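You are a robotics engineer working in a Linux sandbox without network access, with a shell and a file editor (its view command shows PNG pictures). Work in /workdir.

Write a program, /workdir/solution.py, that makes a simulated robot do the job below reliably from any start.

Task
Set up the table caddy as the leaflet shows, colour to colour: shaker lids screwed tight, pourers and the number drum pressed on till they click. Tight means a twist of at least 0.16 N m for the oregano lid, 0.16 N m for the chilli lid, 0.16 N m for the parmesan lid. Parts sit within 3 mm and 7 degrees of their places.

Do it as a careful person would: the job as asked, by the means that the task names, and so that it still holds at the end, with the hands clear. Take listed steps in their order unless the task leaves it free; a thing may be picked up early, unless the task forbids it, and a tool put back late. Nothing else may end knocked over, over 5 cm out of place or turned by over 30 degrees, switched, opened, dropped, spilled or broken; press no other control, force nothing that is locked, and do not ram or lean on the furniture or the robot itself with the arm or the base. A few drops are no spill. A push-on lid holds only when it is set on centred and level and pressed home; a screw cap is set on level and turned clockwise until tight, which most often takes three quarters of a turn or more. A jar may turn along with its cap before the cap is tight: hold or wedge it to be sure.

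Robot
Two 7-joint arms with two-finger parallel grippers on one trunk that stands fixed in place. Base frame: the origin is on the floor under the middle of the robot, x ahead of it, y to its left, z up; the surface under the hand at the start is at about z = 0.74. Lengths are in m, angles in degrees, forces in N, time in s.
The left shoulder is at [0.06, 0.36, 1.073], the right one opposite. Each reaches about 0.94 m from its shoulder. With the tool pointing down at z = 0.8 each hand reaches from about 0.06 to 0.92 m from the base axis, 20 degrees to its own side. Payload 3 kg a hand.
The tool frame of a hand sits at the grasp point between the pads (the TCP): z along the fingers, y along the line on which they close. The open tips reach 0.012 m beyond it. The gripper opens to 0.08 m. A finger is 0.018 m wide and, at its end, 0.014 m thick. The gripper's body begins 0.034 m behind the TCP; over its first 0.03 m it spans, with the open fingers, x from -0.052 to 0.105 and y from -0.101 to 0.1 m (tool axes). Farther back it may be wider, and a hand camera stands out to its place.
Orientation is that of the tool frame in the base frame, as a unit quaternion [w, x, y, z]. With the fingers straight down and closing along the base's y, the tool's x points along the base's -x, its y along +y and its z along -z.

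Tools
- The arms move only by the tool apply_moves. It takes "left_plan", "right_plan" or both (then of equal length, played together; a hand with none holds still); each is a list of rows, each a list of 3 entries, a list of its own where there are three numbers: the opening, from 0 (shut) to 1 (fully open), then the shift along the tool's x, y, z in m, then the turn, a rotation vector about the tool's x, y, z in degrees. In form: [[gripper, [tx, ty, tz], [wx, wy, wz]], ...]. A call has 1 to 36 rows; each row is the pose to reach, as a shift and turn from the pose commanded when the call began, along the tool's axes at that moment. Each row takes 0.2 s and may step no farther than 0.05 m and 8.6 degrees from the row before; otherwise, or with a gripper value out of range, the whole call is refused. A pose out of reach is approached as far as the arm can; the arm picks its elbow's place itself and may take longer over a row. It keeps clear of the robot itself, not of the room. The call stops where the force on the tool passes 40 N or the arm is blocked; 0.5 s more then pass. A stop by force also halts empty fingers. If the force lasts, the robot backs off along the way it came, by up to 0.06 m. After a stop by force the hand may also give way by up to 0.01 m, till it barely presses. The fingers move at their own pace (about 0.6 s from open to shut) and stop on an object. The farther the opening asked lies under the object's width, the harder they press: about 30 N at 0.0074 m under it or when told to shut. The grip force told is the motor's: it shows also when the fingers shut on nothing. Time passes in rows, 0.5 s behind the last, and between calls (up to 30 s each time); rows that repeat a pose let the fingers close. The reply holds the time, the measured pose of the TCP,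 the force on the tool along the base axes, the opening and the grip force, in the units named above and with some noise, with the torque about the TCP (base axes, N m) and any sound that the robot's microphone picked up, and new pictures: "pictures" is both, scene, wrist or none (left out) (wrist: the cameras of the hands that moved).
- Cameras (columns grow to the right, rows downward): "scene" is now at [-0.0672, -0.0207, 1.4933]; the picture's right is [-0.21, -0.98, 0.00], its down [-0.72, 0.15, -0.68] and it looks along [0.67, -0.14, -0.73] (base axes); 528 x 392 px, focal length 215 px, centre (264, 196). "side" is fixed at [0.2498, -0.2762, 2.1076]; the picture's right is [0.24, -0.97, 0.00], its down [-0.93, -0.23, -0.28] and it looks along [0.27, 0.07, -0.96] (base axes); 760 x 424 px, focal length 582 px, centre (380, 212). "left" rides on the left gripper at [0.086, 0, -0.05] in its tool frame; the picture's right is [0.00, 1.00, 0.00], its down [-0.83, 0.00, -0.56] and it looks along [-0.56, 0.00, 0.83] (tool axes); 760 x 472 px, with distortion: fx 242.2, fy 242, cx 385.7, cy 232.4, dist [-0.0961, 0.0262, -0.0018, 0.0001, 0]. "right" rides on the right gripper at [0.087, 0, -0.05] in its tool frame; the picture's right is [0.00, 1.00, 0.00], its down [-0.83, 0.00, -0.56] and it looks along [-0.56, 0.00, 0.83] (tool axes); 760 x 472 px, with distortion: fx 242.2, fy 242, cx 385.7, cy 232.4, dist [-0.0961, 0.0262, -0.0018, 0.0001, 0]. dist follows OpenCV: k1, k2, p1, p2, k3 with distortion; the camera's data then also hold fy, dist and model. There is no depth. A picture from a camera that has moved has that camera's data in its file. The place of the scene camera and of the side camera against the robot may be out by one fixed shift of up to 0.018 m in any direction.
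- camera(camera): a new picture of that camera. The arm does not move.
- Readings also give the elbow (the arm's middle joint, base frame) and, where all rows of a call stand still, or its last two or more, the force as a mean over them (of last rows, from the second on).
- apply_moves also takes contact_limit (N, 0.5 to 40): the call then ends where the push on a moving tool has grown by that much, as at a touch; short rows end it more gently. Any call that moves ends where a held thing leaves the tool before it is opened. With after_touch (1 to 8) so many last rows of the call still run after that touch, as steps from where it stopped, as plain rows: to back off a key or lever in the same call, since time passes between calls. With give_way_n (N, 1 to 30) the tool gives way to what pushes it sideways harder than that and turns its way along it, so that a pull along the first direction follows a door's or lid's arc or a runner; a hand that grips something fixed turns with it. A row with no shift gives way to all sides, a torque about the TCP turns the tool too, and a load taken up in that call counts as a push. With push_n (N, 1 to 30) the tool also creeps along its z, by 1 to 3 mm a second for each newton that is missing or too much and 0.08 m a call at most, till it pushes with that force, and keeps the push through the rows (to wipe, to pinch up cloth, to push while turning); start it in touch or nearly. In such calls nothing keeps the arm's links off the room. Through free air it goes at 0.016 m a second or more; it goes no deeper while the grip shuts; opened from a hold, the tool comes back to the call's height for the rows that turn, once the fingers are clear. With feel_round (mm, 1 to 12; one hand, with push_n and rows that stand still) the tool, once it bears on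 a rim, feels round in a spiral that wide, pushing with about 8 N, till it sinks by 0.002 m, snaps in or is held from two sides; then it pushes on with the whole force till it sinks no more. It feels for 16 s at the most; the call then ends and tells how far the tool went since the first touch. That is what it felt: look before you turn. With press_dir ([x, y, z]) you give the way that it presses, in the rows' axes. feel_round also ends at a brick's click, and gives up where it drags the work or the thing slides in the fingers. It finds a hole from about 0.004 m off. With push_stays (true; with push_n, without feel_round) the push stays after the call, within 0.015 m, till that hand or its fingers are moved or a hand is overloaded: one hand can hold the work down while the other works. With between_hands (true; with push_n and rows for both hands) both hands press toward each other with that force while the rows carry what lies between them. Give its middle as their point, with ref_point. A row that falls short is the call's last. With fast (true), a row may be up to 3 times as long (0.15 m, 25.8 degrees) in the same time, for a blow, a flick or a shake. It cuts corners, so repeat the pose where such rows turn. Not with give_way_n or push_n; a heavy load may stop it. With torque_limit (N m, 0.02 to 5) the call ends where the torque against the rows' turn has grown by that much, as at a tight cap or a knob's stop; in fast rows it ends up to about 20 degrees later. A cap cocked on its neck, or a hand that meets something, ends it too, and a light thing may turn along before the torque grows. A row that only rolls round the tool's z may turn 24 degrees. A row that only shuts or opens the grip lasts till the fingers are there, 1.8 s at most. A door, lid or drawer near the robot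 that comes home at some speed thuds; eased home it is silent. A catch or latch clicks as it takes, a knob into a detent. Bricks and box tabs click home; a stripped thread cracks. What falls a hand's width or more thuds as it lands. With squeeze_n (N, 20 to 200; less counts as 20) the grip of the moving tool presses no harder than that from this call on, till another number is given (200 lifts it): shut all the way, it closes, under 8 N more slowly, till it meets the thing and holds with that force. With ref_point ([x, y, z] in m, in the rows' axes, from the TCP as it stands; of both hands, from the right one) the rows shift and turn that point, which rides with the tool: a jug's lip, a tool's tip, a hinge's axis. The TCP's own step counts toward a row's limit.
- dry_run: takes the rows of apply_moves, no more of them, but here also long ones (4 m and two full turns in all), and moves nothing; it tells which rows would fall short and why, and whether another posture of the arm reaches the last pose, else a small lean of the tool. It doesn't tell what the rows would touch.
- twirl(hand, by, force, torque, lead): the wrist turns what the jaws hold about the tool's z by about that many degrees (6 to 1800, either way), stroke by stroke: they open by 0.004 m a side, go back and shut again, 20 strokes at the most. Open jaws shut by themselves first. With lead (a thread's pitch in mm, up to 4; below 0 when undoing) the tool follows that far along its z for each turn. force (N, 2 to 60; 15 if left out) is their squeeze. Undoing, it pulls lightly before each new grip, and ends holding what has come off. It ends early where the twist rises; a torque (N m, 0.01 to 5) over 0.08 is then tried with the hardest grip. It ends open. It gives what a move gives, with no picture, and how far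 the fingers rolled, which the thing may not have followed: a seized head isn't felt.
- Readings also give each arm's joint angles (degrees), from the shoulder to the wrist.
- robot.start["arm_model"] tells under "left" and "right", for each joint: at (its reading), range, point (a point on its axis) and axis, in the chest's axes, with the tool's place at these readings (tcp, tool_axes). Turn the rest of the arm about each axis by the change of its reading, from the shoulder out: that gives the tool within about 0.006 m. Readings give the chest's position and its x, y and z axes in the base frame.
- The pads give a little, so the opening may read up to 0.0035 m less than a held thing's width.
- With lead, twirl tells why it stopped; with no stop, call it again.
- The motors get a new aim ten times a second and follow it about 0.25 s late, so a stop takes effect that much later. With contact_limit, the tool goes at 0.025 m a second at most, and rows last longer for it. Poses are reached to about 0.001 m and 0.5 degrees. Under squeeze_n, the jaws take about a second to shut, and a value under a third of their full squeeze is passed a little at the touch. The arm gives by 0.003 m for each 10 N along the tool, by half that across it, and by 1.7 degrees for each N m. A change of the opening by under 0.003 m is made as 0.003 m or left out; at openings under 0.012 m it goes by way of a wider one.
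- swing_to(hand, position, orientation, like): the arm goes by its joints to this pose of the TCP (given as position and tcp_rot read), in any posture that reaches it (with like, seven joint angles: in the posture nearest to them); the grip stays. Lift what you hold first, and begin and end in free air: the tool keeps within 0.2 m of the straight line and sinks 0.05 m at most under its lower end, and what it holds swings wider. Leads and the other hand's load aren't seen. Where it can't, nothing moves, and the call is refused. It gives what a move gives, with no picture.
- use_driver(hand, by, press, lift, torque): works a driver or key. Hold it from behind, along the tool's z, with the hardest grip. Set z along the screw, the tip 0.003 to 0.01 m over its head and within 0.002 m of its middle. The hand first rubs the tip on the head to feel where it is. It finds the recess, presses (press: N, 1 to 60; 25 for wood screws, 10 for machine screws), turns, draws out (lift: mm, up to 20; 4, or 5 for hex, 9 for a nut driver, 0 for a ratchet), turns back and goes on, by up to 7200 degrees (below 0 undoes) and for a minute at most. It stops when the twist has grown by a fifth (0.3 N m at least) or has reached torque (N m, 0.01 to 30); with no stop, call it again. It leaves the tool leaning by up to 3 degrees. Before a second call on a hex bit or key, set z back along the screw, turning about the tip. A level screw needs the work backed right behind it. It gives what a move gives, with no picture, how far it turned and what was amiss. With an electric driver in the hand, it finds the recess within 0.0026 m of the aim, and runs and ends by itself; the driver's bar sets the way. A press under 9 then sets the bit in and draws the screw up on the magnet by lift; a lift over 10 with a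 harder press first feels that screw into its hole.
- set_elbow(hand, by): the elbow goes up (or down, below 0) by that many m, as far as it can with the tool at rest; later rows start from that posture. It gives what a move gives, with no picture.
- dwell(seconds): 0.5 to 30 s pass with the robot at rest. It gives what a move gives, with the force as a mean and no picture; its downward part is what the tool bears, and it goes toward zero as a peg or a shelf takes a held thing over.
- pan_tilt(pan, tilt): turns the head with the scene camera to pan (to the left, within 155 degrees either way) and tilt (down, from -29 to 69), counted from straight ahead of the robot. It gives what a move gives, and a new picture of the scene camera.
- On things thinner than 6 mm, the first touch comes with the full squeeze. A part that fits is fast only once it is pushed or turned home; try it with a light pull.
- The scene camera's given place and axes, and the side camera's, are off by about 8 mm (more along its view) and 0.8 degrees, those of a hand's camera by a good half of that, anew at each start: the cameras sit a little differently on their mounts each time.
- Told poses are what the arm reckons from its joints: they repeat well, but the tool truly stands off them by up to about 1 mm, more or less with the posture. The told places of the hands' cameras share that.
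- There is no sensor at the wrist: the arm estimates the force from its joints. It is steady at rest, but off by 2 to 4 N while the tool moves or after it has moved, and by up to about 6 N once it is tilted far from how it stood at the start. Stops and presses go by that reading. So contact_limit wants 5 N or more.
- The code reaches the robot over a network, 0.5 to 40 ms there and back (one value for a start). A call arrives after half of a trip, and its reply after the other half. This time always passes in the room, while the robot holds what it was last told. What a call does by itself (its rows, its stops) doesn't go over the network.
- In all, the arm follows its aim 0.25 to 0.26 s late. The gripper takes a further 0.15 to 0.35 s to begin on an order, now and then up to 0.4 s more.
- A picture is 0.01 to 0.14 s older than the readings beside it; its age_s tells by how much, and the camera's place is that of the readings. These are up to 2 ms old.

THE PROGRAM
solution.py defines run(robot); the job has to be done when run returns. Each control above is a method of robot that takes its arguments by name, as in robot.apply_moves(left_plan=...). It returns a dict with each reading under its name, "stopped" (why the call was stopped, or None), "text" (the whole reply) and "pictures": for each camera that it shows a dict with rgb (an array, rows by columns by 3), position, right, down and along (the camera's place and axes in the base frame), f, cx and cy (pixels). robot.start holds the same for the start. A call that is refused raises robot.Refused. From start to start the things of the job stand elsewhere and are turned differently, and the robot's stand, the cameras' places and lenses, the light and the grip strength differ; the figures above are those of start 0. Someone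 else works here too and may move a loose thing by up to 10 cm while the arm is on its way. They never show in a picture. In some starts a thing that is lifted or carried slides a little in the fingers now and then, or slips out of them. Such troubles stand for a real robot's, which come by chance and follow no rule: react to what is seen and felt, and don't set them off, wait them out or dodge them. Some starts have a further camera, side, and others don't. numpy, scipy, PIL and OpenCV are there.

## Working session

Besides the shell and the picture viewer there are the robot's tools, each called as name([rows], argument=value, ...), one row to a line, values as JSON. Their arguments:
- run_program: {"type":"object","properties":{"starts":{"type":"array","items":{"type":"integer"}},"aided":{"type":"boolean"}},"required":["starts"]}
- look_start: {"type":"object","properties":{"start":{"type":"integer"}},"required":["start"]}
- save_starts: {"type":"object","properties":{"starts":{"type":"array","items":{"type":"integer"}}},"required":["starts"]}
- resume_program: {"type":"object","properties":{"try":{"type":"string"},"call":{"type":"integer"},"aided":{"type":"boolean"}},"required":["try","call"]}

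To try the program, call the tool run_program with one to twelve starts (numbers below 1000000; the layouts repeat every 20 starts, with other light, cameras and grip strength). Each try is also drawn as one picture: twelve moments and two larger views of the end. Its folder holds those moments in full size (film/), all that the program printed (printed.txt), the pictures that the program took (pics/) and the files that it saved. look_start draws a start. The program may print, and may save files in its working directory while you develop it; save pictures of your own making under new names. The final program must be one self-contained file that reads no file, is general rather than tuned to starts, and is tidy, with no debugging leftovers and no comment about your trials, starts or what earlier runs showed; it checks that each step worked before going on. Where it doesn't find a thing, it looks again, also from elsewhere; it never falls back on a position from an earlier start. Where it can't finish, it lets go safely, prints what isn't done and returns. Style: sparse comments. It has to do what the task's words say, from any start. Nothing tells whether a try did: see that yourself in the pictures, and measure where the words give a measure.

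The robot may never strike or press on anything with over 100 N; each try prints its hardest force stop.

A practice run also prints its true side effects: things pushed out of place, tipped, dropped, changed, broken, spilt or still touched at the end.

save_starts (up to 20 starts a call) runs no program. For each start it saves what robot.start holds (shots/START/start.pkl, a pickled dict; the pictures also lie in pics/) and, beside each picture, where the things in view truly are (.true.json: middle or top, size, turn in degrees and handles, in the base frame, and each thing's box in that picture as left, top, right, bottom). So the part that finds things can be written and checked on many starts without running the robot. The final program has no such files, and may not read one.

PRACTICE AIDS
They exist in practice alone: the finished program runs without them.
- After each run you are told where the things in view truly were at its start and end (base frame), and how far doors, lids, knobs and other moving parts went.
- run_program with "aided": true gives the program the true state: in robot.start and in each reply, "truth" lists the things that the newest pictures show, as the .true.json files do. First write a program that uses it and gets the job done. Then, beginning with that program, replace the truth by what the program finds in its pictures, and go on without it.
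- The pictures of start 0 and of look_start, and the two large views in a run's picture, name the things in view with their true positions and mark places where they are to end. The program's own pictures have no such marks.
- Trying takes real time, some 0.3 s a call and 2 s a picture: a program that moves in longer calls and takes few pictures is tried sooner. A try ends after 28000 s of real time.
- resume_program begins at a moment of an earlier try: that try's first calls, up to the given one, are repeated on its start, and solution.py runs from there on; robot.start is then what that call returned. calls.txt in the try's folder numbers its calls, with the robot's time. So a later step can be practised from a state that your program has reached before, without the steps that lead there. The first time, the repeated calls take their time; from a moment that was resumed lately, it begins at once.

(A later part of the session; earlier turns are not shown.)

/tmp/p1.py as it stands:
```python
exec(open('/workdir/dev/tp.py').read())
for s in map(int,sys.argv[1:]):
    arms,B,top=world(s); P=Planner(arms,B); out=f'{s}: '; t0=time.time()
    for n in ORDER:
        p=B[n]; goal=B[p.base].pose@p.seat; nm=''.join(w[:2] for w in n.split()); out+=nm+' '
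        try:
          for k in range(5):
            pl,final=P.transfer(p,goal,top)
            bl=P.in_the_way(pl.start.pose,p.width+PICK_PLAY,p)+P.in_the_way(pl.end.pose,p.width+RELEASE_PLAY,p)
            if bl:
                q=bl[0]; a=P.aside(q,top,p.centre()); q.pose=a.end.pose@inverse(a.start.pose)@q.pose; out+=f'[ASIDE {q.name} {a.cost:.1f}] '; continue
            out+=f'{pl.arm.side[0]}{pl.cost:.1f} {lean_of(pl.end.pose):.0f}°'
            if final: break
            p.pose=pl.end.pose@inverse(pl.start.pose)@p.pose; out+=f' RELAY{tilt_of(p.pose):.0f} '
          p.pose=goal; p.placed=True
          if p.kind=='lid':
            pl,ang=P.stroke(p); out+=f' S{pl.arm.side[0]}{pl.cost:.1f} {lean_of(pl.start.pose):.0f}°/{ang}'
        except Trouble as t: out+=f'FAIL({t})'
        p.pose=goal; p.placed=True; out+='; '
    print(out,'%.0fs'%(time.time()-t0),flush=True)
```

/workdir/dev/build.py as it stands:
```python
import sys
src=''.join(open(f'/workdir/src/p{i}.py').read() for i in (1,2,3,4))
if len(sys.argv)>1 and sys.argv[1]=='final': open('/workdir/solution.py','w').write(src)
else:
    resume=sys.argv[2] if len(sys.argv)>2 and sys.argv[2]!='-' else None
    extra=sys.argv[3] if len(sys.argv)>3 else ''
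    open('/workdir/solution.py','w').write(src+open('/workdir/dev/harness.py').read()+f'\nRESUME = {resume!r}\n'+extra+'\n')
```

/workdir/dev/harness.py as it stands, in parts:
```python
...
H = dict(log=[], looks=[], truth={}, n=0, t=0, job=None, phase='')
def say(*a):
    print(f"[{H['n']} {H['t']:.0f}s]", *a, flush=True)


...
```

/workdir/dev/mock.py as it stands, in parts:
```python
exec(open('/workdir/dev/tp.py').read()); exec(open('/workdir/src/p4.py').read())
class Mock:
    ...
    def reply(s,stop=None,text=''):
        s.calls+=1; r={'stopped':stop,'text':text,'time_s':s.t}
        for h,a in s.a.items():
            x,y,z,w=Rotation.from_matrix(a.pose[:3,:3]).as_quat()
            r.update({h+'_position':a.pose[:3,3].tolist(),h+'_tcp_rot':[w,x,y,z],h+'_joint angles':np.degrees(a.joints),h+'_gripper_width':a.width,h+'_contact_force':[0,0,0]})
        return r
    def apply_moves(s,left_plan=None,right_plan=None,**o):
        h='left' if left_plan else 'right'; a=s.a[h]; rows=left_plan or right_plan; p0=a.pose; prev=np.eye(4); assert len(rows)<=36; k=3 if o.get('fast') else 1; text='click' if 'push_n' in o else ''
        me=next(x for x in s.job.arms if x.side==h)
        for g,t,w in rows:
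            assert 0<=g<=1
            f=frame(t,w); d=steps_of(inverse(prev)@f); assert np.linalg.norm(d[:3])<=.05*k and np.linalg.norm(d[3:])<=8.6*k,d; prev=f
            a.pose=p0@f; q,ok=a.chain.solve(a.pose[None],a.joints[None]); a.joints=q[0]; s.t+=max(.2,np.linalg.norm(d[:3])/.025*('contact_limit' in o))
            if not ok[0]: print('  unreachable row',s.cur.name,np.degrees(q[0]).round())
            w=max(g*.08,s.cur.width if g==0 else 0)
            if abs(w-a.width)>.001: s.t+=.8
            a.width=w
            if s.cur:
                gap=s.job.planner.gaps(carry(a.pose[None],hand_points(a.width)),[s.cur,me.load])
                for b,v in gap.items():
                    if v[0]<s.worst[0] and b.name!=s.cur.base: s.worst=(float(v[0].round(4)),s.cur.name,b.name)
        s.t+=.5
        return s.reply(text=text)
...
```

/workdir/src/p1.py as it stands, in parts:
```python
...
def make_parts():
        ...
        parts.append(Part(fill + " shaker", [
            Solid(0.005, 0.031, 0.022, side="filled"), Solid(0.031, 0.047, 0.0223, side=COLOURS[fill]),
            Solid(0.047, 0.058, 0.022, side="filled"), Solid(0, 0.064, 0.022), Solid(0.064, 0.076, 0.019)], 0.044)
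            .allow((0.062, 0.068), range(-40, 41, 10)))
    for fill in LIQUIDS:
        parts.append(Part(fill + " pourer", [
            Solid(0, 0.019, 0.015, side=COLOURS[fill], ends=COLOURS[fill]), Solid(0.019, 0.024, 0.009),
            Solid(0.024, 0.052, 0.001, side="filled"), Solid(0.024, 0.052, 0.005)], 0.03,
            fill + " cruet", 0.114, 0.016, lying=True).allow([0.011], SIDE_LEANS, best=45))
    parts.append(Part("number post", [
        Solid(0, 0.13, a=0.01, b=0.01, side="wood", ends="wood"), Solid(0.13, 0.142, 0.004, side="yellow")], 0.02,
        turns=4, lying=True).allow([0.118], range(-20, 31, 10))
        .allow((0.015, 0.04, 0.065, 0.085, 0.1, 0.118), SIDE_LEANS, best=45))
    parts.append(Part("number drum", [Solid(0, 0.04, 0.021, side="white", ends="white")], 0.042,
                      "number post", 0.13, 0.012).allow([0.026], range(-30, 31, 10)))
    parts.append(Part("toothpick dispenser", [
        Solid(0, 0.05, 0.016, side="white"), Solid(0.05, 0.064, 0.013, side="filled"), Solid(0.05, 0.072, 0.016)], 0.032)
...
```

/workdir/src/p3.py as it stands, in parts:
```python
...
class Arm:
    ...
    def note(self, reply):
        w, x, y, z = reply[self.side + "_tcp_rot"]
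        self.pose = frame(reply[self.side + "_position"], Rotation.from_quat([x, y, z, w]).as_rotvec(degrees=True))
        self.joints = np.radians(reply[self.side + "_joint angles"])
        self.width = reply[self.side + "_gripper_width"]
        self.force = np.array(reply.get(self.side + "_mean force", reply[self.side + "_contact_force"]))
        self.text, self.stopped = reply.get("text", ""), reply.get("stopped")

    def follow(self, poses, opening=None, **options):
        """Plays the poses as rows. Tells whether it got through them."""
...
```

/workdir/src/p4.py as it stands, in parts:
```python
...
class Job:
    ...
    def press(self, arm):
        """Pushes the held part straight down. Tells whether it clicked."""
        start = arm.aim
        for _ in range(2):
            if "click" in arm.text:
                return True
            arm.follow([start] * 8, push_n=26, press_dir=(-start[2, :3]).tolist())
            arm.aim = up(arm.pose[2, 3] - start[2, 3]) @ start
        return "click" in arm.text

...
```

View /workdir/start0/pics/000_right.png

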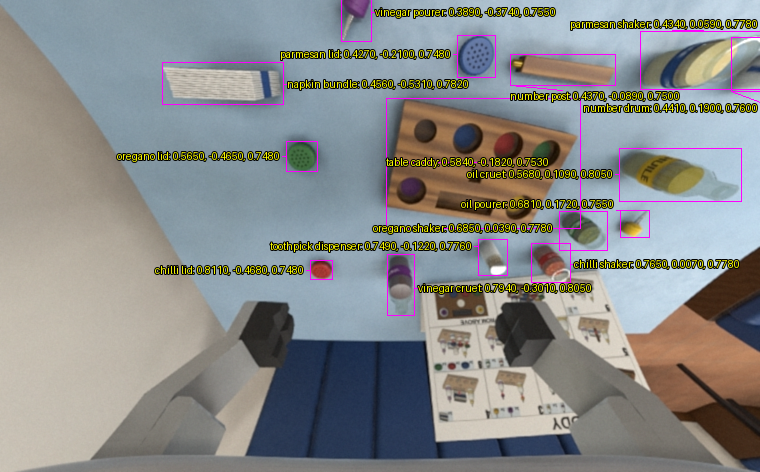

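```bash
cd /workdir && ls runs runs/* | head -80; cat dev/tp.py; cat dev/tv.py; cat /tmp/t2.py; ls v shots | head -80
```

```text
runs:
002_start4
003_start4
004_start0
005_start12
005_start17
006_start17
007_start17
008_start17
009_start17
010_start17
011_start17
012_start1
012_start11
012_start13
012_start16
012_start18
012_start19
012_start2
012_start3
012_start4
012_start6
012_start8
012_start9
014_start0
014_start13
014_start17
014_start4
014_start7

runs/002_start4:
pics

runs/003_start4:
calls.txt
film
film.png
pics
printed.txt
solution.py

runs/004_start0:
calls.txt
film
film.png
log.pkl
pics
printed.txt
solution.py

runs/005_start12:
calls.txt
film
film.png
log.pkl
pics
printed.txt
solution.py

runs/005_start17:
calls.txt
film
film.png
log.pkl
pics
printed.txt
solution.py

runs/006_start17:
calls.txt
film
film.png
log.pkl
printed.txt
solution.py

runs/007_start17:
calls.txt
film
film.png
import os; os.environ['OPENBLAS_NUM_THREADS']='1'
import sys,pickle,time,json,glob
exec(''.join(open(f'/workdir/src/p{i}.py').read() for i in (1,2,3)))
np.set_printoptions(precision=3,suppress=True,linewidth=200)
def truth(s):
    T={}
    for k in (s%20,s%20+20):
        for f in glob.glob(f'/workdir/shots/{k}/pics/*.true.json'):
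            d=json.load(open(f))
            for t in (d if isinstance(d,list) else d['things']): T[t['name']]=t
    return T
def tpose(t,body):
    c=np.array(t['centre']); yaw=t['yaw']+(180 if body.kind=='post' else 0)
    R=spin(yaw)@pitch(90) if t['tilt']>80 else spin(yaw)
    return frame(c)@R@up(-body.height/2)
class Fake:
    def __init__(s,st): s.start=st
ORDER=["oil cruet","vinegar cruet","oil pourer","vinegar pourer","napkin bundle","number post","number drum","oregano shaker","chilli shaker","parmesan shaker","oregano lid","chilli lid","parmesan lid","toothpick dispenser"]
def world(s):
    T=truth(s); st=pickle.load(open(f'/workdir/shots/{s}/start.pkl','rb')); arms=[Arm(Fake(st),h) for h in('left','right')]
    parts=make_parts(); c=Caddy(); c.pose=tpose(T[c.name],c); lf=Leaflet(); lf.pose,top=pickle.load(open('/workdir/dev/leaflets.pkl','rb'))[s%20]
    for p in parts.values(): p.pose=tpose(T[p.name],p); p.pose[2,3]=p.stance(p.lying)[2,3]
    for a in arms:
        a.pose=a.aim=frame((.3,a.sign*.48,1.12))@tool(0,0); a.joints=a.chain.solve(a.pose[None])[0][0]
    return arms,{**parts,c.name:c,lf.name:lf},top
def lean_of(p): return np.degrees(np.arctan2(-p[2,0],-p[2,2]))
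def head_of(p): return np.degrees(np.arctan2(-p[0,1],p[1,1]))
import os; os.environ['OPENBLAS_NUM_THREADS']='1'
import sys,pickle,time,json,glob
exec(open('/workdir/src/p1.py').read()+open('/workdir/src/p2.py').read())
np.set_printoptions(precision=2,suppress=True,linewidth=200)
def qpose(r,h):
    q=r[h+'_tcp_rot']; return frame(r[h+'_position'],Rotation.from_quat([*q[1:],q[0]]).as_rotvec(degrees=True))
def load12(s):
    L=pickle.load(open(f'/workdir/runs/012_start{s}/log.pkl','rb'))
    st=pickle.load(open(f'/workdir/shots/{s}/start.pkl','rb')) if L[0][0]!='start' else L[0][2]
    cams={h:Camera(st['pictures'][h],qpose(st,h)) for h in('left','right')}
    V={h:[] for h in cams}; last=st; T={}
    for n,kw,r,dt in L:
        if n=='camera': h=kw['camera']; V[h].append(View(cams[h],r['pictures'][h],last[h+'_position'],last[h+'_gripper_width']))
        else: last=r
        for t in r.get('truth',[]): T[t['name']]=t
    for h in cams: cams[h].balance_on_table(V[h][:3])
    return cams,V,T
def tpose(t,body):
    c=np.array(t['centre'])
    if t['tilt']>80: R=spin(t['yaw'])@pitch(90)
    else: R=spin(t['yaw'])
    return frame(c)@R@up(-body.height/2)
def draw(view,bodies,mask=True,reach=3):
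    im=view.rgb.copy()
    if mask: im[view.clear==0]//=2
    for b in bodies:
        for piece in b.outline(carry(inverse(b.pose),view.pose[:3,3])[0]):
            for u in view.project(carry(b.pose,piece[1])):
                if abs(u).max()<2000: cv2.circle(im,(int(round(u[0])),int(round(u[1]))),0,(255,255,0))
    return im
def sheet(ims,name,cols=2):
    ims=list(ims)
    while len(ims)%cols: ims.append(np.zeros_like(ims[0]))
    cv2.imwrite(name,np.vstack([np.hstack(ims[i:i+cols]) for i in range(0,len(ims),cols)])[...,::-1])
def calibrated(s):
    cams,V,T=load12(s); c=Caddy(); vs=V['left'][:3]+V['right'][:3]; [v.hide([]) for v in vs]; global TOP; TOP=table_top(vs); sc,c.pose=find(c,vs,[],False,TOP); P={}
    for h in cams:
        for v in V[h]: v.hide([])
        P[h]=align(c,c.pose,V[h][3:],(.01,.01,.001,0,0,3),reaches=(14,10,6,3,2),mount=(.006,)*3+(.6,)*3).pose
    c.pose=P['left'].copy(); c.pose[:3,3]=np.r_[(P['left'][:2,3]+P['right'][:2,3])/2,TABLE]
    for h in cams:
        for v in V[h]: v.hand[:3,3]+=c.pose[:3,3]-P[h][:3,3]
    return cams,V['left']+V['right'],T,c
def perr(b,t):
    d=(b.centre()-t['centre'])*1e3; ax=b.pose[:3,2] if tilt_of(b.pose)>45 else b.pose[:3,0]
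    a=(np.degrees(np.arctan2(ax[1],ax[0]))-t['yaw']+180)%360-180
    if b.turns==2: a=(a+90)%180-90
    return d,(a if b.turns or tilt_of(b.pose)>45 else 0)
exec(open('/workdir/dev/tv.py').read())
for s in map(int,sys.argv[1:]):
    cams,views,T,c=calibrated(s); t0=time.time()
    known=[c]; out=f'{s}: {TOP.min(0)[0]} {TOP.max(0)[0]} '
    for b in [Leaflet(),*make_parts().values()]:
        if b.name=='leaflet':
            for v in views: v.hide(known)
            m=Matcher(b,views[:3]+views[7:10],b.stance(False)); b.pose=m.search(frame((c.pose[0,3]+.33,c.pose[1,3],TABLE),(0,0,-90)),(.1,12),7,200); sc=m.rate(b.pose[None])[0][0]
        else: sc,b.pose=find(b,views,known,b.lying,TOP)
        nm=''.join(w[:2] for w in b.name.split())
        if b.pose is None: out+=f'{nm} NONE; '; continue
        known.append(b)
        if b.name in T: d,a=perr(b,T[b.name]); out+=f'{nm} {sc:.2f} {np.hypot(*d[:2]):.0f}'+(f' a{a:.0f}' if a else '')+'; '
        else: out+=f'{nm} {sc:.2f} {b.pose[:2,3]}; '
    print(out,'%.1f'%(time.time()-t0))
for v in views: v.hide([])
sheet([draw(views[i],known) for i in (0,1,2,7,8,9)],'/workdir/v/a.png')
shots:
0
1
10
11
12
13
14
15
16
17
18
19
2
20
21
22
23
24
25
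26
27
28
29
3
30
31
32
33
34
35
36
37
38
39
4
5
6
7
8
9

v:
a.png
b.png
c.png
side0.png
side1.png
```

```bash
cd /workdir && python3 - <<'E'
import re
p=open('src/p1.py').read()
p=p.replace('fill + " cruet", 0.114, 0.016, lying=True','fill + " cruet", 0.117, 0.013, lying=True')
open('src/p1.py','w').write(p)
p=open('src/p4.py').read()
p=p.replace('''            if "click" in arm.text:
                return True
            arm.follow([start] * 8''','''            if arm.clicked:
                return True
            arm.follow([start] * 8''').replace('return "click" in arm.text','return arm.clicked')
open('src/p4.py','w').write(p)
p=open('src/p3.py').read()
p=p.replace('''        self.text, self.stopped = reply.get("text", ""), reply.get("stopped")
''','''        self.text, self.stopped = reply.get("text", ""), reply.get("stopped")
        self.clicked = any("heard" in row and ("snap" in row or "click" in row) for row in self.text.splitlines())
''')
open('src/p3.py','w').write(p)
p=open('dev/harness.py').read()
p=p.replace('''    print(f"[{H['n']} {H['t']:.0f}s]", *a, flush=True)''','''    with open('dev.txt', 'a') as f: print(f"[{H['n']} {H['t']:.0f}s]", *a, file=f)


_print = print
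def print(*a, **k):
    if 'file' not in k: say('PRINT', *a)
    _print(*a, **k)''')
open('dev/harness.py','w').write(p)
p=open('dev/mock.py').read()
p=p.replace("text='click' if","text='heard: click' if")
open('dev/mock.py','w').write(p)
E
grep -h "heard" runs/014_start0/printed.txt | head -3; python3 dev/build.py dev; python3 dev/mock.py 0
```

```text
[86 110s]    > apply_moves heard: snap
0 missing [] 528s calls 320 pics 73 picks 14 worst (0.005799999926239252, 'chilli lid', 'oregano shaker') cpu 6
```

run_program(starts=[0,4,17,2,9,13], aided=true)

```text
start 0: the program ran to its end; ended at 131 s after 108 calls; force stops 0; side effects: caddy vinegar top is still touched; picture: runs/015_start0/film.png
truly, at the start (base frame, m): table caddy middle [0.584, -0.182, 0.753], turned -99.0 degrees; oil cruet middle [0.568, 0.109, 0.805], turned 157.0 degrees; vinegar cruet middle [0.794, -0.301, 0.805], turned -23.0 degrees; oregano shaker middle [0.685, 0.039, 0.778], turned -34.0 degrees; chilli shaker middle [0.765, 0.007, 0.778], turned 69.0 degrees; parmesan shaker middle [0.434, 0.059, 0.778], turned -84.0 degrees; toothpick dispenser middle [0.749, -0.122, 0.776], turned -136.0 degrees; napkin bundle middle [0.456, -0.531, 0.782], turned -94.0 degrees; number post middle [0.437, -0.089, 0.75], turned 86.0 degrees; oil pourer middle [0.681, 0.172, 0.755], turned 168.0 degrees; vinegar pourer middle [0.389, -0.374, 0.755], turned -28.0 degrees; oregano lid middle [0.565, -0.465, 0.748], turned 34.0 degrees; chilli lid middle [0.811, -0.468, 0.748], turned -29.0 degrees; parmesan lid middle [0.427, -0.21, 0.748], turned -134.0 degrees; number drum middle [0.441, 0.19, 0.76], turned 125.0 degrees
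truly, at the end (base frame, m): table caddy middle [0.584, -0.182, 0.753], turned -99.0 degrees; oil cruet middle [0.647, -0.093, 0.813], turned 148.0 degrees; vinegar cruet middle [0.617, -0.286, 0.813], turned -22.0 degrees; oregano shaker middle [0.685, 0.039, 0.778], turned -34.0 degrees; chilli shaker middle [0.765, 0.007, 0.778], turned 69.0 degrees; parmesan shaker middle [0.434, 0.059, 0.778], turned -84.0 degrees; toothpick dispenser middle [0.749, -0.122, 0.776], turned -136.0 degrees; napkin bundle middle [0.456, -0.531, 0.782], turned -94.0 degrees; number post middle [0.437, -0.089, 0.75], turned 86.0 degrees; oil pourer middle [0.647, -0.093, 0.891], turned -39.0 degrees; vinegar pourer middle [0.388, -0.373, 0.859], turned -108.0 degrees; oregano lid middle [0.565, -0.465, 0.748], turned 34.0 degrees; chilli lid middle [0.811, -0.468, 0.748], turned -29.0 degrees; parmesan lid middle [0.427, -0.21, 0.748], turned -134.0 degrees; number drum middle [0.441, 0.19, 0.76], turned 125.0 degrees
vinegar pourer: the right arm can't go there: it found no way there; nothing moved
Stopped: stuck
Not done: vinegar pourer, napkin bundle, number post, number drum, chilli shaker, parmesan shaker, oregano shaker, chilli lid, parmesan lid, oregano lid, toothpick dispenser

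start 4: the program ran to its end; ended at 225 s after 216 calls; force stops 0; side effects: caddy vinegar top is still touched; picture: runs/015_start4/film.png
truly, at the start (base frame, m): table caddy middle [0.589, -0.005, 0.753], turned 93.0 degrees; oil cruet middle [0.585, 0.243, 0.805], turned -132.0 degrees; vinegar cruet middle [0.457, -0.401, 0.805], turned 163.0 degrees; oregano shaker middle [0.406, 0.064, 0.778], turned -74.0 degrees; chilli shaker middle [0.392, 0.137, 0.778], turned 161.0 degrees; parmesan shaker middle [0.397, 0.212, 0.778], turned -14.0 degrees; toothpick dispenser middle [0.701, -0.332, 0.776], turned 164.0 degrees; napkin bundle middle [0.527, -0.504, 0.782], turned -22.0 degrees; number post middle [0.358, -0.068, 0.75], turned 106.0 degrees; oil pourer middle [0.496, 0.19, 0.755], turned 59.0 degrees; vinegar pourer middle [0.574, -0.352, 0.755], turned -41.0 degrees; oregano lid middle [0.371, -0.224, 0.748], turned -71.0 degrees; chilli lid middle [0.455, -0.277, 0.748], turned -35.0 degrees; parmesan lid middle [0.371, -0.348, 0.748], turned -2.0 degrees; number drum middle [0.296, 0.209, 0.76], turned -32.0 degrees; leaflet middle [0.85, -0.075, 0.873], turned -82.0 degrees
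truly, at the end (base frame, m): table caddy middle [0.59, -0.005, 0.753], turned 93.0 degrees; oil cruet middle [0.548, -0.106, 0.813], turned -160.0 degrees; vinegar cruet middle [0.536, 0.091, 0.813], turned 175.0 degrees; oregano shaker middle [0.406, 0.064, 0.778], turned -74.0 degrees; chilli shaker middle [0.392, 0.137, 0.778], turned 161.0 degrees; parmesan shaker middle [0.397, 0.212, 0.778], turned -14.0 degrees; toothpick dispenser middle [0.701, -0.332, 0.776], turned 164.0 degrees; napkin bundle middle [0.527, -0.504, 0.782], turned -22.0 degrees; number post middle [0.358, -0.068, 0.75], turned 106.0 degrees; oil pourer middle [0.548, -0.106, 0.891], turned 83.0 degrees; vinegar pourer middle [0.546, 0.087, 0.915], turned -48.0 degrees; oregano lid middle [0.371, -0.224, 0.748], turned -71.0 degrees; chilli lid middle [0.455, -0.277, 0.748], turned -35.0 degrees; parmesan lid middle [0.371, -0.348, 0.748], turned -2.0 degrees; number drum middle [0.296, 0.209, 0.76], turned -32.0 degrees; leaflet middle [0.85, -0.075, 0.873], turned -82.0 degrees
vinegar pourer: it won't go in
Stopped: stuck
Not done: vinegar pourer, napkin bundle, number post, number drum, chilli shaker, parmesan shaker, oregano shaker, chilli lid, parmesan lid, oregano lid, toothpick dispenser

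start 17: the program ran to its end; ended at 636 s after 437 calls; force stops 1, the hardest at 40 N; side effects: none; picture: runs/015_start17/film.png
truly, at the start (base frame, m): table caddy middle [0.567, -0.004, 0.753], turned -89.0 degrees; oil cruet middle [0.374, 0.181, 0.805], turned 171.0 degrees; vinegar cruet middle [0.506, -0.287, 0.805], turned 72.0 degrees; oregano shaker middle [0.658, 0.226, 0.778], turned -39.0 degrees; chilli shaker middle [0.489, 0.279, 0.778], turned -77.0 degrees; parmesan shaker middle [0.354, 0.25, 0.778], turned -93.0 degrees; toothpick dispenser middle [0.458, -0.183, 0.776], turned 10.0 degrees; napkin bundle middle [0.717, -0.156, 0.782], turned 81.0 degrees; number post middle [0.395, 0.049, 0.75], turned 88.0 degrees; oil pourer middle [0.707, 0.1, 0.755], turned -36.0 degrees; vinegar pourer middle [0.482, -0.384, 0.755], turned 133.0 degrees; oregano lid middle [0.658, -0.296, 0.748], turned 89.0 degrees; chilli lid middle [0.361, -0.244, 0.748], turned -44.0 degrees; parmesan lid middle [0.376, -0.098, 0.748], turned 17.0 degrees; number drum middle [0.622, 0.342, 0.76], turned 177.0 degrees
truly, at the end (base frame, m): table caddy middle [0.568, -0.002, 0.753], turned -90.0 degrees; oil cruet middle [0.616, 0.097, 0.813], turned 151.0 degrees; vinegar cruet middle [0.618, -0.1, 0.813], turned 82.0 degrees; oregano shaker middle [0.519, 0.096, 0.786], turned -175.0 degrees; chilli shaker middle [0.519, 0.032, 0.786], turned 63.0 degrees; parmesan shaker middle [0.521, -0.035, 0.786], turned 77.0 degrees; toothpick dispenser middle [0.521, -0.1, 0.784], turned 21.0 degrees; napkin bundle middle [0.625, -0.001, 0.79], turned -89.0 degrees; number post middle [0.574, -0.002, 0.819], turned 0.0 degrees;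 oil pourer middle [0.616, 0.097, 0.891], turned 42.0 degrees; vinegar pourer middle [0.618, -0.1, 0.891], turned -70.0 degrees; oregano lid middle [0.519, 0.096, 0.821], turned 162.0 degrees; chilli lid middle [0.519, 0.032, 0.821], turned -45.0 degrees; parmesan lid middle [0.521, -0.035, 0.821], turned -14.0 degrees; number drum middle [0.574, -0.002, 0.898], turned 138.0 degrees
The caddy is set up.

start 2: the program ran to its end; ended at 240 s after 211 calls; force stops 5, the hardest at 40 N; side effects: caddy chilli is still touched; caddy napkins is still touched; picture: runs/015_start2/film.png
truly, at the start (base frame, m): table caddy middle [0.596, -0.037, 0.753], turned 111.0 degrees; oil cruet middle [0.791, 0.073, 0.805], turned -140.0 degrees; vinegar cruet middle [0.46, -0.314, 0.805], turned -82.0 degrees; oregano shaker middle [0.48, 0.235, 0.778], turned 19.0 degrees; chilli shaker middle [0.563, 0.248, 0.778], turned 159.0 degrees; parmesan shaker middle [0.366, -0.037, 0.778], turned 132.0 degrees; toothpick dispenser middle [0.604, -0.246, 0.776], turned 169.0 degrees; napkin bundle middle [0.628, -0.38, 0.782], turned -91.0 degrees; number post middle [0.428, 0.022, 0.75], turned 95.0 degrees; oil pourer middle [0.71, 0.298, 0.755], turned 130.0 degrees; vinegar pourer middle [0.721, -0.369, 0.755], turned 3.0 degrees; oregano lid middle [0.674, -0.28, 0.748], turned -71.0 degrees; chilli lid middle [0.534, -0.381, 0.748], turned -142.0 degrees; parmesan lid middle [0.421, -0.133, 0.748], turned 27.0 degrees; number drum middle [0.443, 0.365, 0.76], turned 67.0 degrees
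truly, at the end (base frame, m): table caddy middle [0.831, -0.073, 0.753], turned 83.0 degrees; oil cruet middle [0.77, -0.164, 0.813], turned 162.0 degrees; vinegar cruet middle [0.809, 0.023, 0.817], turned -87.0 degrees; oregano shaker middle [0.48, 0.235, 0.778], turned 19.0 degrees; chilli shaker middle [0.741, -0.086, 0.812], turned 130.0 degrees; parmesan shaker middle [0.366, -0.037, 0.778], turned 132.0 degrees; toothpick dispenser middle [0.604, -0.246, 0.776], turned 169.0 degrees; napkin bundle middle [0.785, -0.068, 0.793], turned -97.0 degrees; number post middle [0.71, 0.217, 0.75], turned 90.0 degrees; oil pourer middle [0.77, -0.164, 0.891], turned 81.0 degrees; vinegar pourer middle [0.827, 0.014, 0.893], turned -43.0 degrees; oregano lid middle [0.674, -0.28, 0.748], turned -71.0 degrees; chilli lid middle [0.534, -0.381, 0.748], turned -142.0 degrees; parmesan lid middle [0.421, -0.133, 0.748], turned 27.0 degrees; number drum middle [0.443, 0.365, 0.76], turned 67.0 degrees; leaflet middle [1.014, -0.063, 0.873], turned -97.0 degrees
number post: the left arm was held up: stopped in row 2 (left hand): the force on the tool passed its limit at 40 N (the readings are from after the stop); the commanded pose is now the measured one
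number post: the left arm was held up: stopped in row 2 (left hand): the force on the tool passed its limit at 40 N (the readings are from after the stop); the commanded pose is now the measured one
number post: the left arm was held up: stopped in row 2 (left hand): the force on the tool passed its limit at 40 N (the readings are from after the stop); the commanded pose is now the measured one
number post: the left arm was held up: stopped in row 2 (left hand): the force on the tool passed its limit at 40 N (the readings are from after the stop); the commanded pose is now the measured one
number post: the left arm was held up: stopped in row 2 (left hand): the force on the tool passed its limit at 40 N (the readings are from after the stop); the commanded pose is now the measured one
chilli shaker: the left arm was held up: None
Stopped: stuck
Not done: number post, number drum, chilli shaker, parmesan shaker, oregano shaker, chilli lid, parmesan lid, oregano lid, toothpick dispenser

start 9: the program ran to its end; ended at 355 s after 293 calls; force stops 0; side effects: caddy chilli top is still touched; picture: runs/015_start9/film.png
truly, at the start (base frame, m): table caddy middle [0.674, 0.044, 0.753], turned -178.0 degrees; oil cruet middle [0.729, 0.208, 0.805], turned 73.0 degrees; vinegar cruet middle [0.819, -0.145, 0.805], turned -151.0 degrees; oregano shaker middle [0.466, -0.054, 0.778], turned -110.0 degrees; chilli shaker middle [0.677, 0.442, 0.778], turned -51.0 degrees; parmesan shaker middle [0.562, 0.295, 0.778], turned 33.0 degrees; toothpick dispenser middle [0.736, -0.152, 0.776], turned -113.0 degrees; napkin bundle middle [0.681, -0.135, 0.782], turned -87.0 degrees; number post middle [0.465, 0.097, 0.75], turned 74.0 degrees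; oil pourer middle [0.484, 0.236, 0.755], turned -114.0 degrees; vinegar pourer middle [0.504, -0.224, 0.755], turned 119.0 degrees; oregano lid middle [0.458, -0.142, 0.748], turned 68.0 degrees; chilli lid middle [0.733, -0.233, 0.748], turned -18.0 degrees; parmesan lid middle [0.659, -0.233, 0.748], turned -180.0 degrees; number drum middle [0.445, 0.339, 0.76], turned 41.0 degrees
truly, at the end (base frame, m): table caddy middle [0.675, 0.044, 0.753], turned -178.0 degrees; oil cruet middle [0.776, 0.0, 0.813], turned 56.0 degrees; vinegar cruet middle [0.579, -0.008, 0.813], turned -129.0 degrees; oregano shaker middle [0.77, 0.096, 0.786], turned -107.0 degrees; chilli shaker middle [0.706, 0.093, 0.786], turned -69.0 degrees; parmesan shaker middle [0.64, 0.091, 0.786], turned 65.0 degrees; toothpick dispenser middle [0.736, -0.152, 0.776], turned -113.0 degrees; napkin bundle middle [0.677, -0.011, 0.79], turned 2.0 degrees; number post middle [0.675, 0.038, 0.819], turned -87.0 degrees; oil pourer middle [0.776, 0.0, 0.891], turned 92.0 degrees; vinegar pourer middle [0.579, -0.008, 0.891], turned -47.0 degrees; oregano lid middle [0.458, -0.142, 0.748], turned 68.0 degrees; chilli lid middle [0.733, -0.233, 0.957], turned -18.0 degrees; parmesan lid middle [0.659, -0.233, 0.748], turned -180.0 degrees; number drum middle [0.675, 0.038, 0.898], turned 4.0 degrees; leaflet middle [0.989, 0.021, 0.873], turned -88.0 degrees
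chilli lid: the right arm can't go there: it found no way there; nothing moved
Stopped: stuck
Not done: chilli lid, parmesan lid, oregano lid, toothpick dispenser

start 13: the program ran to its end; ended at 677 s after 461 calls; force stops 0; side effects: none; picture: runs/015_start13/film.png
truly, at the start (base frame, m): table caddy middle [0.595, -0.018, 0.753], turned -163.0 degrees; oil cruet middle [0.578, 0.208, 0.805], turned -126.0 degrees; vinegar cruet middle [0.354, -0.31, 0.805], turned -106.0 degrees; oregano shaker middle [0.397, 0.33, 0.778], turned 83.0 degrees; chilli shaker middle [0.554, 0.368, 0.778], turned 66.0 degrees; parmesan shaker middle [0.481, 0.203, 0.778], turned 79.0 degrees; toothpick dispenser middle [0.398, -0.057, 0.776], turned 77.0 degrees; napkin bundle middle [0.47, -0.252, 0.782], turned -30.0 degrees; number post middle [0.405, 0.071, 0.75], turned 91.0 degrees; oil pourer middle [0.666, 0.167, 0.755], turned -128.0 degrees; vinegar pourer middle [0.732, -0.219, 0.755], turned 145.0 degrees; oregano lid middle [0.485, -0.437, 0.748], turned -57.0 degrees; chilli lid middle [0.625, -0.264, 0.748], turned 178.0 degrees; parmesan lid middle [0.378, -0.17, 0.748], turned 175.0 degrees; number drum middle [0.347, 0.145, 0.76], turned -125.0 degrees; leaflet middle [0.895, -0.038, 0.873], turned -91.0 degrees
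truly, at the end (base frame, m): table caddy middle [0.598, -0.019, 0.753], turned -164.0 degrees; oil cruet middle [0.707, -0.038, 0.813], turned -151.0 degrees; vinegar cruet middle [0.518, -0.091, 0.813], turned -80.0 degrees; oregano shaker middle [0.68, 0.055, 0.786], turned -82.0 degrees; chilli shaker middle [0.617, 0.037, 0.786], turned -148.0 degrees; parmesan shaker middle [0.553, 0.019, 0.786], turned -11.0 degrees; toothpick dispenser middle [0.49, 0.001, 0.784], turned 93.0 degrees; napkin bundle middle [0.613, -0.073, 0.79], turned 15.0 degrees; number post middle [0.6, -0.025, 0.819], turned -74.0 degrees; oil pourer middle [0.707, -0.038, 0.891], turned 75.0 degrees; vinegar pourer middle [0.518, -0.091, 0.891], turned -25.0 degrees; oregano lid middle [0.68, 0.055, 0.821], turned -13.0 degrees; chilli lid middle [0.617, 0.037, 0.821], turned -146.0 degrees; parmesan lid middle [0.553, 0.019, 0.821], turned 15.0 degrees; number drum middle [0.6, -0.025, 0.898], turned -150.0 degrees
The caddy is set up.
```

```bash
cd /workdir && cut -c1-230 runs/015_start2/dev.txt
```

```text
[30 37s] HUNT number post
[37 50s]  hunted [-0.4 -0.7  0. ] tilt 90.0/90
[37 50s] survey taca [ 0.3 -0.9  0. ]; le [ 4.9  1.7 -0.5]; nabu [0.5 2.1 0.5]; orli [0. 1. 0.]; chli [1.1 0.4 0. ]; pali [0.4 0.  0. ]; oicr [ 0.7 -0.5 -0. ]; vicr [ 0.4  0.6 -0. ]; orsh [0.2 0.7 0. ]; chsh [0.2 0.3 0. ]; pash [ 
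[37 50s] ===== oil cruet
[37 50s]  pick oil cruet left cost 0.7 lean 10>10 head -40>-69
[46 63s]   closed w=0.0216 [ 0.3 -0.6  0. ] tilt 0.0/0
[47 63s]   grasp [ 0.2 -0.8  0.1] tilt 0.2/0 seen 0.82/88 [-1.   0.   0.3 -0.   0.9 -0. ]
[50 65s]    load 0.83/88 [ 0.2 -0.1 -0.2  0.  -0.1 -0. ] [ 0.6 -0.4  0. ] tilt 0.1/0
[50 65s]    caddy 1.00/295 moved [-0.4  0.   0.3] [-0.1 -0.9  0.3] tilt 0.0/0
[52 66s]    load 0.78/88 [ 0.3 -0.1 -0.4  0.  -0.1  0. ] [ 0.9 -0.2  0.5] tilt 0.0/0
[52 66s]    caddy 1.00/561 moved [0.2 0.1 0.2] [ 0.1 -0.8  0.5] tilt 0.0/0
[54 69s]   lower h=-0.3 free dev [0.2 0. ] F [-1.4  0.   3.4] true off x -0.5 y 0.5 z 0.813 tilt 0
[56 72s]   released
[56 72s] ===== vinegar cruet
[56 72s]  pick vinegar cruet left cost 0.7 lean 10>10 head -80>-59
[65 80s]   closed w=0.0218 [ 0.1 -0.4  0.2] tilt 0.0/0
[66 80s]   grasp [-0.1 -0.3  0.2] tilt 0.1/0 seen 0.76/90 [-1.  -0.   0.6  0.   0.8  0. ]
[70 84s]    load 0.72/90 [-0.1 -0.   0.  -0.   0.1 -0. ] [ 0.3 -0.4  0.4] tilt 0.5/1
[70 84s]    caddy 1.00/266 moved [ 0.1  0.1 -0.1] [ 0.2 -0.7  0.4] tilt 0.0/0
[72 85s]    load 0.70/90 [-0. -0.  0.  0.  0.  0.] [ 0.2 -1.   0.1] tilt 0.0/0
[72 85s]    caddy 0.90/600 moved [-0.1 -0.   0.2] [ 0.1 -0.7  0.6] tilt 0.0/0
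[74 89s]   lower h=-0.1 stop dev [ 0.2 -0.3] F [ 0.9  0.6 -0.7] true off x -0.2 y -0.2 z 0.813 tilt 0
[76 91s]   released
[76 91s] ===== oil pourer
[76 91s]  pick oil pourer left cost 2.4 lean -45>45 head 131>-69
[85 102s]   closed w=0.0294 [-0.7  1.2 -0.1] tilt 90.0/90
[86 102s]   grasp [-0.3  1.2 -0.1] tilt 90.0/90 seen 0.87/31 [-1.1 -0.1  1.4 -0.  -1.3 -0. ]
[89 109s]    load 0.90/31 [-1.2  0.   0.7  0.   0.7 -0. ] [ 0.  -0.2  0.7] tilt 0.2/0
[89 109s]    caddy 1.00/80 moved [-0.1  0.2 -0.2] [-0.  -0.6  0.4] tilt 0.0/0
[91 110s]    load 0.90/31 [-0.7 -0.   0.4  0.   0.5 -0. ] [ 1.1 -1.8  1.7] tilt 0.2/0
[91 110s]    caddy 1.00/188 moved [0.  0.3 0.4] [-0.  -0.3  0.8] tilt 0.0/0
[91 110s]    cruet 0.82/171 moved [0.2 0.3 0. ] [-0.   0.3  0.8] tilt 0.0/0
[93 113s]   lower h=2.1 stop dev [ 0.5 -0.2] F [ 0.1 -1.2  1. ] true off x 1.3 y -0.6 z 0.892 tilt 1
[94 115s]    > apply_moves heard: snap
[94 115s]   press True [-2.8 -1.4 21.5] [0.587, -0.146, 0.891] est [ 0.9 -0.6  1.4] tilt 0.5/0
[96 118s]   released
[96 118s] ===== vinegar pourer
[96 118s]  pick vinegar pourer right cost 2.6 lean -35>55 head 5>161
[106 133s]   closed w=0.0295 [ 0.3  0.7 -0.1] tilt 90.0/90
[107 133s]   grasp [-0.1  1.  -0.1] tilt 90.0/90 seen 0.85/33 [-2.1  0.1  0.9  0.  -0.5  0. ]
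[110 139s]    load 0.91/33 [-0.2 -0.1  0.2  0.  -0.4  0. ] [-1.1  0.7 -0. ] tilt 0.3/1
[110 139s]    caddy 0.00/0 moved [0. 0. 0.] [-0.  -0.3  0.8] tilt 0.0/0
[112 140s]    load 0.76/33 [-0.4 -0.1  0.2 -0.  -0.2 -0. ] [-1.2  0.5 -0.6] tilt 0.2/1
[112 140s]    caddy 1.00/18 moved [ 0.5  0.5 -0.2] [0.5 0.2 0.6] tilt 0.0/0
[112 140s]    cruet 0.82/76 moved [-0.1 -0.   0. ] [0.2 0.2 0.6] tilt 0.0/0
[114 143s]   lower h=0.6 stop dev [-0.1  0.8] F [ 1.  -1.1  4.7] true off x 0.9 y -0.3 z 0.893 tilt 1
[115 146s]    > apply_moves heard: snap
[115 146s]   press True [-1.9 -3.4 23.1] [0.518, 0.038, 0.891] est [-1.   0.4 -0.4] tilt 0.3/1
[117 148s]   released
[117 148s] ===== napkin bundle
[117 148s]  pick napkin bundle right cost 7.3 lean -30>-30 head 89>111
[120 152s] HUNT napkin bundle
[122 153s]  hunted [0.1 0.1 0.5] tilt 0.0/0
[122 153s]  pick napkin bundle right cost 7.2 lean -30>-30 head 89>111
[130 162s]   closed w=0.0281 [0.6 0.  0.5] tilt 0.0/0
[131 162s]   grasp [-0.1  0.2  0.5] tilt 0.0/0 seen 0.93/54 [-5.2 -0.6  5.2  0.   1.5 -0. ]
[134 165s]    load 0.91/54 [-0.8  0.1  0.8 -0.   0.2 -0. ] [-0.3  0.5  0.4] tilt 0.2/0
[134 165s]    caddy 0.99/303 moved [-0.4 -0.5 -0.4] [ 0.2 -0.3  0.2] tilt 0.0/0
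[136 167s]    load 0.83/54 [-0.8  0.   0.9  0.   0.2  0. ] [-0.8  0.3 -0.1] tilt 0.2/0
[136 167s]    caddy 0.93/546 moved [-0.4  0.9 -0.3] [-0.3  0.6 -0.1] tilt 0.0/0
[138 170s]   lower h=0.2 stop dev [0.3 0.3] F [0.1 2.1 0.6] true off x 0.0 y -0.3 z 0.791 tilt 0
[140 172s]   released
[140 172s] ===== number post
[140 172s]  pick number post left cost 8.8 lean 20>20 head -85>-90
[150 187s]   closed w=0.0195 [-0.  -2.4 -0.7] tilt 90.0/90
[151 187s]   grasp [-0.1 -2.8 -0.4] tilt 90.0/90 seen 0.13/108 [-0.3 -0.1 -0.2  0.  -0.1 -0. ]
[151 187s]   set down
[154 190s]    load 0.54/109 [-0.7 -0.4 -0.1  0.  -2.7  0. ] [ 0.9 -2.3 -4.2] tilt 89.7/86
[156 193s]   lower h=0.3 stop dev [0.7 0.4] F [-0.4 -0.1  1.7] true off x 218.4 y 38.0 z 0.752 tilt 89
[158 195s]   released
[158 195s]  pick number post left cost 1.7 lean -35>55 head -90>-159
[163 199s]    > apply_moves stops so far: 1, the hardest at 40 N | stopped in row 2 (left hand): the force on the tool passed its limit at 40 N (the readings are from after the stop); the commanded pose is now the measured one
[163 199s] PRINT number post: the left arm was held up: stopped in row 2 (left hand): the force on the tool passed its limit at 40 N (the readings are from after the stop); the commanded pose is now the measured one
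[163 199s]  pick number post left cost 1.5 lean -35>55 head -90>-159
[164 200s]    > apply_moves stops so far: 1, the hardest at 40 N
[165 201s]    > swing_to stops so far: 1, the hardest at 40 N
[167 202s]    > apply_moves stops so far: 1, the hardest at 40 N
[168 202s]    > apply_moves stops so far: 2, the hardest at 40 N | stopped in row 2 (left hand): the force on the tool passed its limit at 40 N (the readings are from after the stop); the commanded pose is now the measured one
[168 202s] PRINT number post: the left arm was held up: stopped in row 2 (left hand): the force on the tool passed its limit at 40 N (the readings are from after the stop); the commanded pose is now the measured one
[168 202s]  pick number post left cost 1.4 lean -35>55 head -90>-159
[169 203s]    > apply_moves stops so far: 2, the hardest at 40 N
[170 204s]    > swing_to stops so far: 2, the hardest at 40 N
[172 205s]    > apply_moves stops so far: 2, the hardest at 40 N
[173 206s]    > apply_moves stops so far: 3, the hardest at 40 N | stopped in row 2 (left hand): the force on the tool passed its limit at 40 N (the readings are from after the stop); the commanded pose is now the measured one
[173 206s] PRINT number post: the left arm was held up: stopped in row 2 (left hand): the force on the tool passed its limit at 40 N (the readings are from after the stop); the commanded pose is now the measured one
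[173 206s]  pick number post left cost 1.5 lean -35>55 head -90>-159
[174 207s]    > apply_moves stops so far: 3, the hardest at 40 N
[175 207s]    > swing_to stops so far: 3, the hardest at 40 N
[177 208s]    > apply_moves stops so far: 3, the hardest at 40 N
[178 209s]    > apply_moves stops so far: 4, the hardest at 40 N | stopped in row 2 (left hand): the force on the tool passed its limit at 40 N (the readings are from after the stop); the commanded pose is now the measured one
[178 209s] PRINT number post: the left arm was held up: stopped in row 2 (left hand): the force on the tool passed its limit at 40 N (the readings are from after the stop); the commanded pose is now the measured one
[178 209s]  pick number post left cost 1.5 lean -35>55 head -90>-159
[179 210s]    > apply_moves stops so far: 4, the hardest at 40 N
[180 210s]    > swing_to stops so far: 4, the hardest at 40 N
[182 211s]    > apply_moves stops so far: 4, the hardest at 40 N
[183 212s]    > apply_moves stops so far: 5, the hardest at 40 N | stopped in row 2 (left hand): the force on the tool passed its limit at 40 N (the readings are from after the stop); the commanded pose is now the measured one
[183 212s] PRINT number post: the left arm was held up: stopped in row 2 (left hand): the force on the tool passed its limit at 40 N (the readings are from after the stop); the commanded pose is now the measured one
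[183 212s]  pick number post left cost 1.4 lean -35>55 head -90>-159
[184 213s]    > apply_moves stops so far: 5, the hardest at 40 N
[185 214s]    > swing_to stops so far: 5, the hardest at 40 N
[186 214s]  pick number post left cost 6.5 lean -15>75 head -7>-90
[187 218s]    > swing_to stops so far: 5, the hardest at 40 N
[188 218s] ===== chilli shaker
[188 218s]  pick chilli shaker left cost 0.7 lean 10>10 head -80>-109
[189 222s]    > swing_to stops so far: 5, the hardest at 40 N
[191 223s]    > apply_moves stops so far: 5, the hardest at 40 N
[192 224s]    > apply_moves stops so far: 5, the hardest at 40 N
[194 226s]    > apply_moves stops so far: 5, the hardest at 40 N
[195 228s]    > apply_moves stops so far: 5, the hardest at 40 N
[196 229s]    > apply_moves stops so far: 5, the hardest at 40 N
[196 229s]   closed w=0.0426 [ 0.9 -0.5 -0. ] tilt 0.0/0
[197 229s]   grasp [ 0.6 -0.6  0.1] tilt 0.2/0 seen 0.78/74 [ 0.6  0.  -0.8 -0.  -0.1 -0. ]
[198 230s]    > apply_moves stops so far: 5, the hardest at 40 N
[199 232s]    > swing_to stops so far: 5, the hardest at 40 N
[200 232s]    load 0.85/74 [-0.3  0.  -0.1 -0.   2.1 -0. ] [-0.9 -1.1  0. ] tilt 0.5/2
[200 232s]    caddy 0.04/200 moved [-2.  -3.3  0.1] [-141.3    8.3    0.1] tilt 0.0/0
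[200 232s]    caddy 0.13/105 moved [ 5.1  0.9 -0.1] [ 41.1 -34.6  -0.2] tilt 0.0/0
[201 233s]    > apply_moves stops so far: 5, the hardest at 40 N
[202 233s]    load 0.82/74 [-0.2 -0.   0.1 -0.   0.7 -0. ] [-0.1 -0.4  0.1] tilt 0.4/1
[202 233s]    caddy 0.04/345 moved [-0.7 -0.4  0.2] [-149.9   15.3    0.1] tilt 0.0/0
[202 233s]    caddy 0.00/133 moved [-20.4 -26.3  -0. ] [  3.1 185.3  -0.1] tilt 0.0/0
[203 233s]    > apply_moves stops so far: 5, the hardest at 40 N
[204 235s]    > apply_moves stops so far: 5, the hardest at 40 N
[204 235s]   lower h=18.7 stop dev [ 0.1 -1.2] F [-4.   0.6  1. ] true off x 8.5 y -139.2 z 0.804 tilt 0
[205 236s]    > apply_moves stops so far: 5, the hardest at 40 N
[206 236s]    load 0.80/74 [-0.2 -0.   0.2 -0.   0.4 -0. ] [ 0.2 -0.6  0.2] tilt 0.6/1
[206 236s]    caddy 0.02/155 moved [-0.2  0.2 -0.1] [-154.5   17.8   -0.2] tilt 0.0/0
[206 236s]    caddy 0.11/122 moved [2.7 0.3 0.1] [ 42.8 -32.2   0.1] tilt 0.0/0
[207 236s]    > apply_moves stops so far: 5, the hardest at 40 N
[208 238s]    > apply_moves stops so far: 5, the hardest at 40 N
[208 238s]   lower h=18.3 stop dev [0.3 0.3] F [-2.5 -0.8  1.1] true off x 8.2 y -140.1 z 0.804 tilt 0
[209 239s]    > apply_moves stops so far: 5, the hardest at 40 N
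[210 239s]    load 0.77/74 [-0.3 -0.   0.3 -0.   0.5 -0. ] [-0.2 -0.4  0. ] tilt 0.3/0
[210 239s]    caddy 0.03/157 moved [-0.4 -0.1  0. ] [-154.7   17.6   -0. ] tilt 0.0/0
[210 239s]    caddy 0.60/135 moved [0.9 1.  0.5] [ 0.6 -0.4  0.4] tilt 0.0/0
[211 240s]    > apply_moves left hand out of reach, approached as far as the arm can: row 3 (row 3: the arm is stretched; short by 0.008 m and 0.0 degrees) | stops so far: 5, the hardest at 40 N
[211 240s] PRINT chilli shaker: the left arm was held up: None
[211 240s] PRINT Stopped: stuck
[211 240s] PRINT Not done: number post, number drum, chilli shaker, parmesan shaker, oregano shaker, chilli lid, parmesan lid, oregano lid, toothpick dispenser
[211 240s] cpu 16
```

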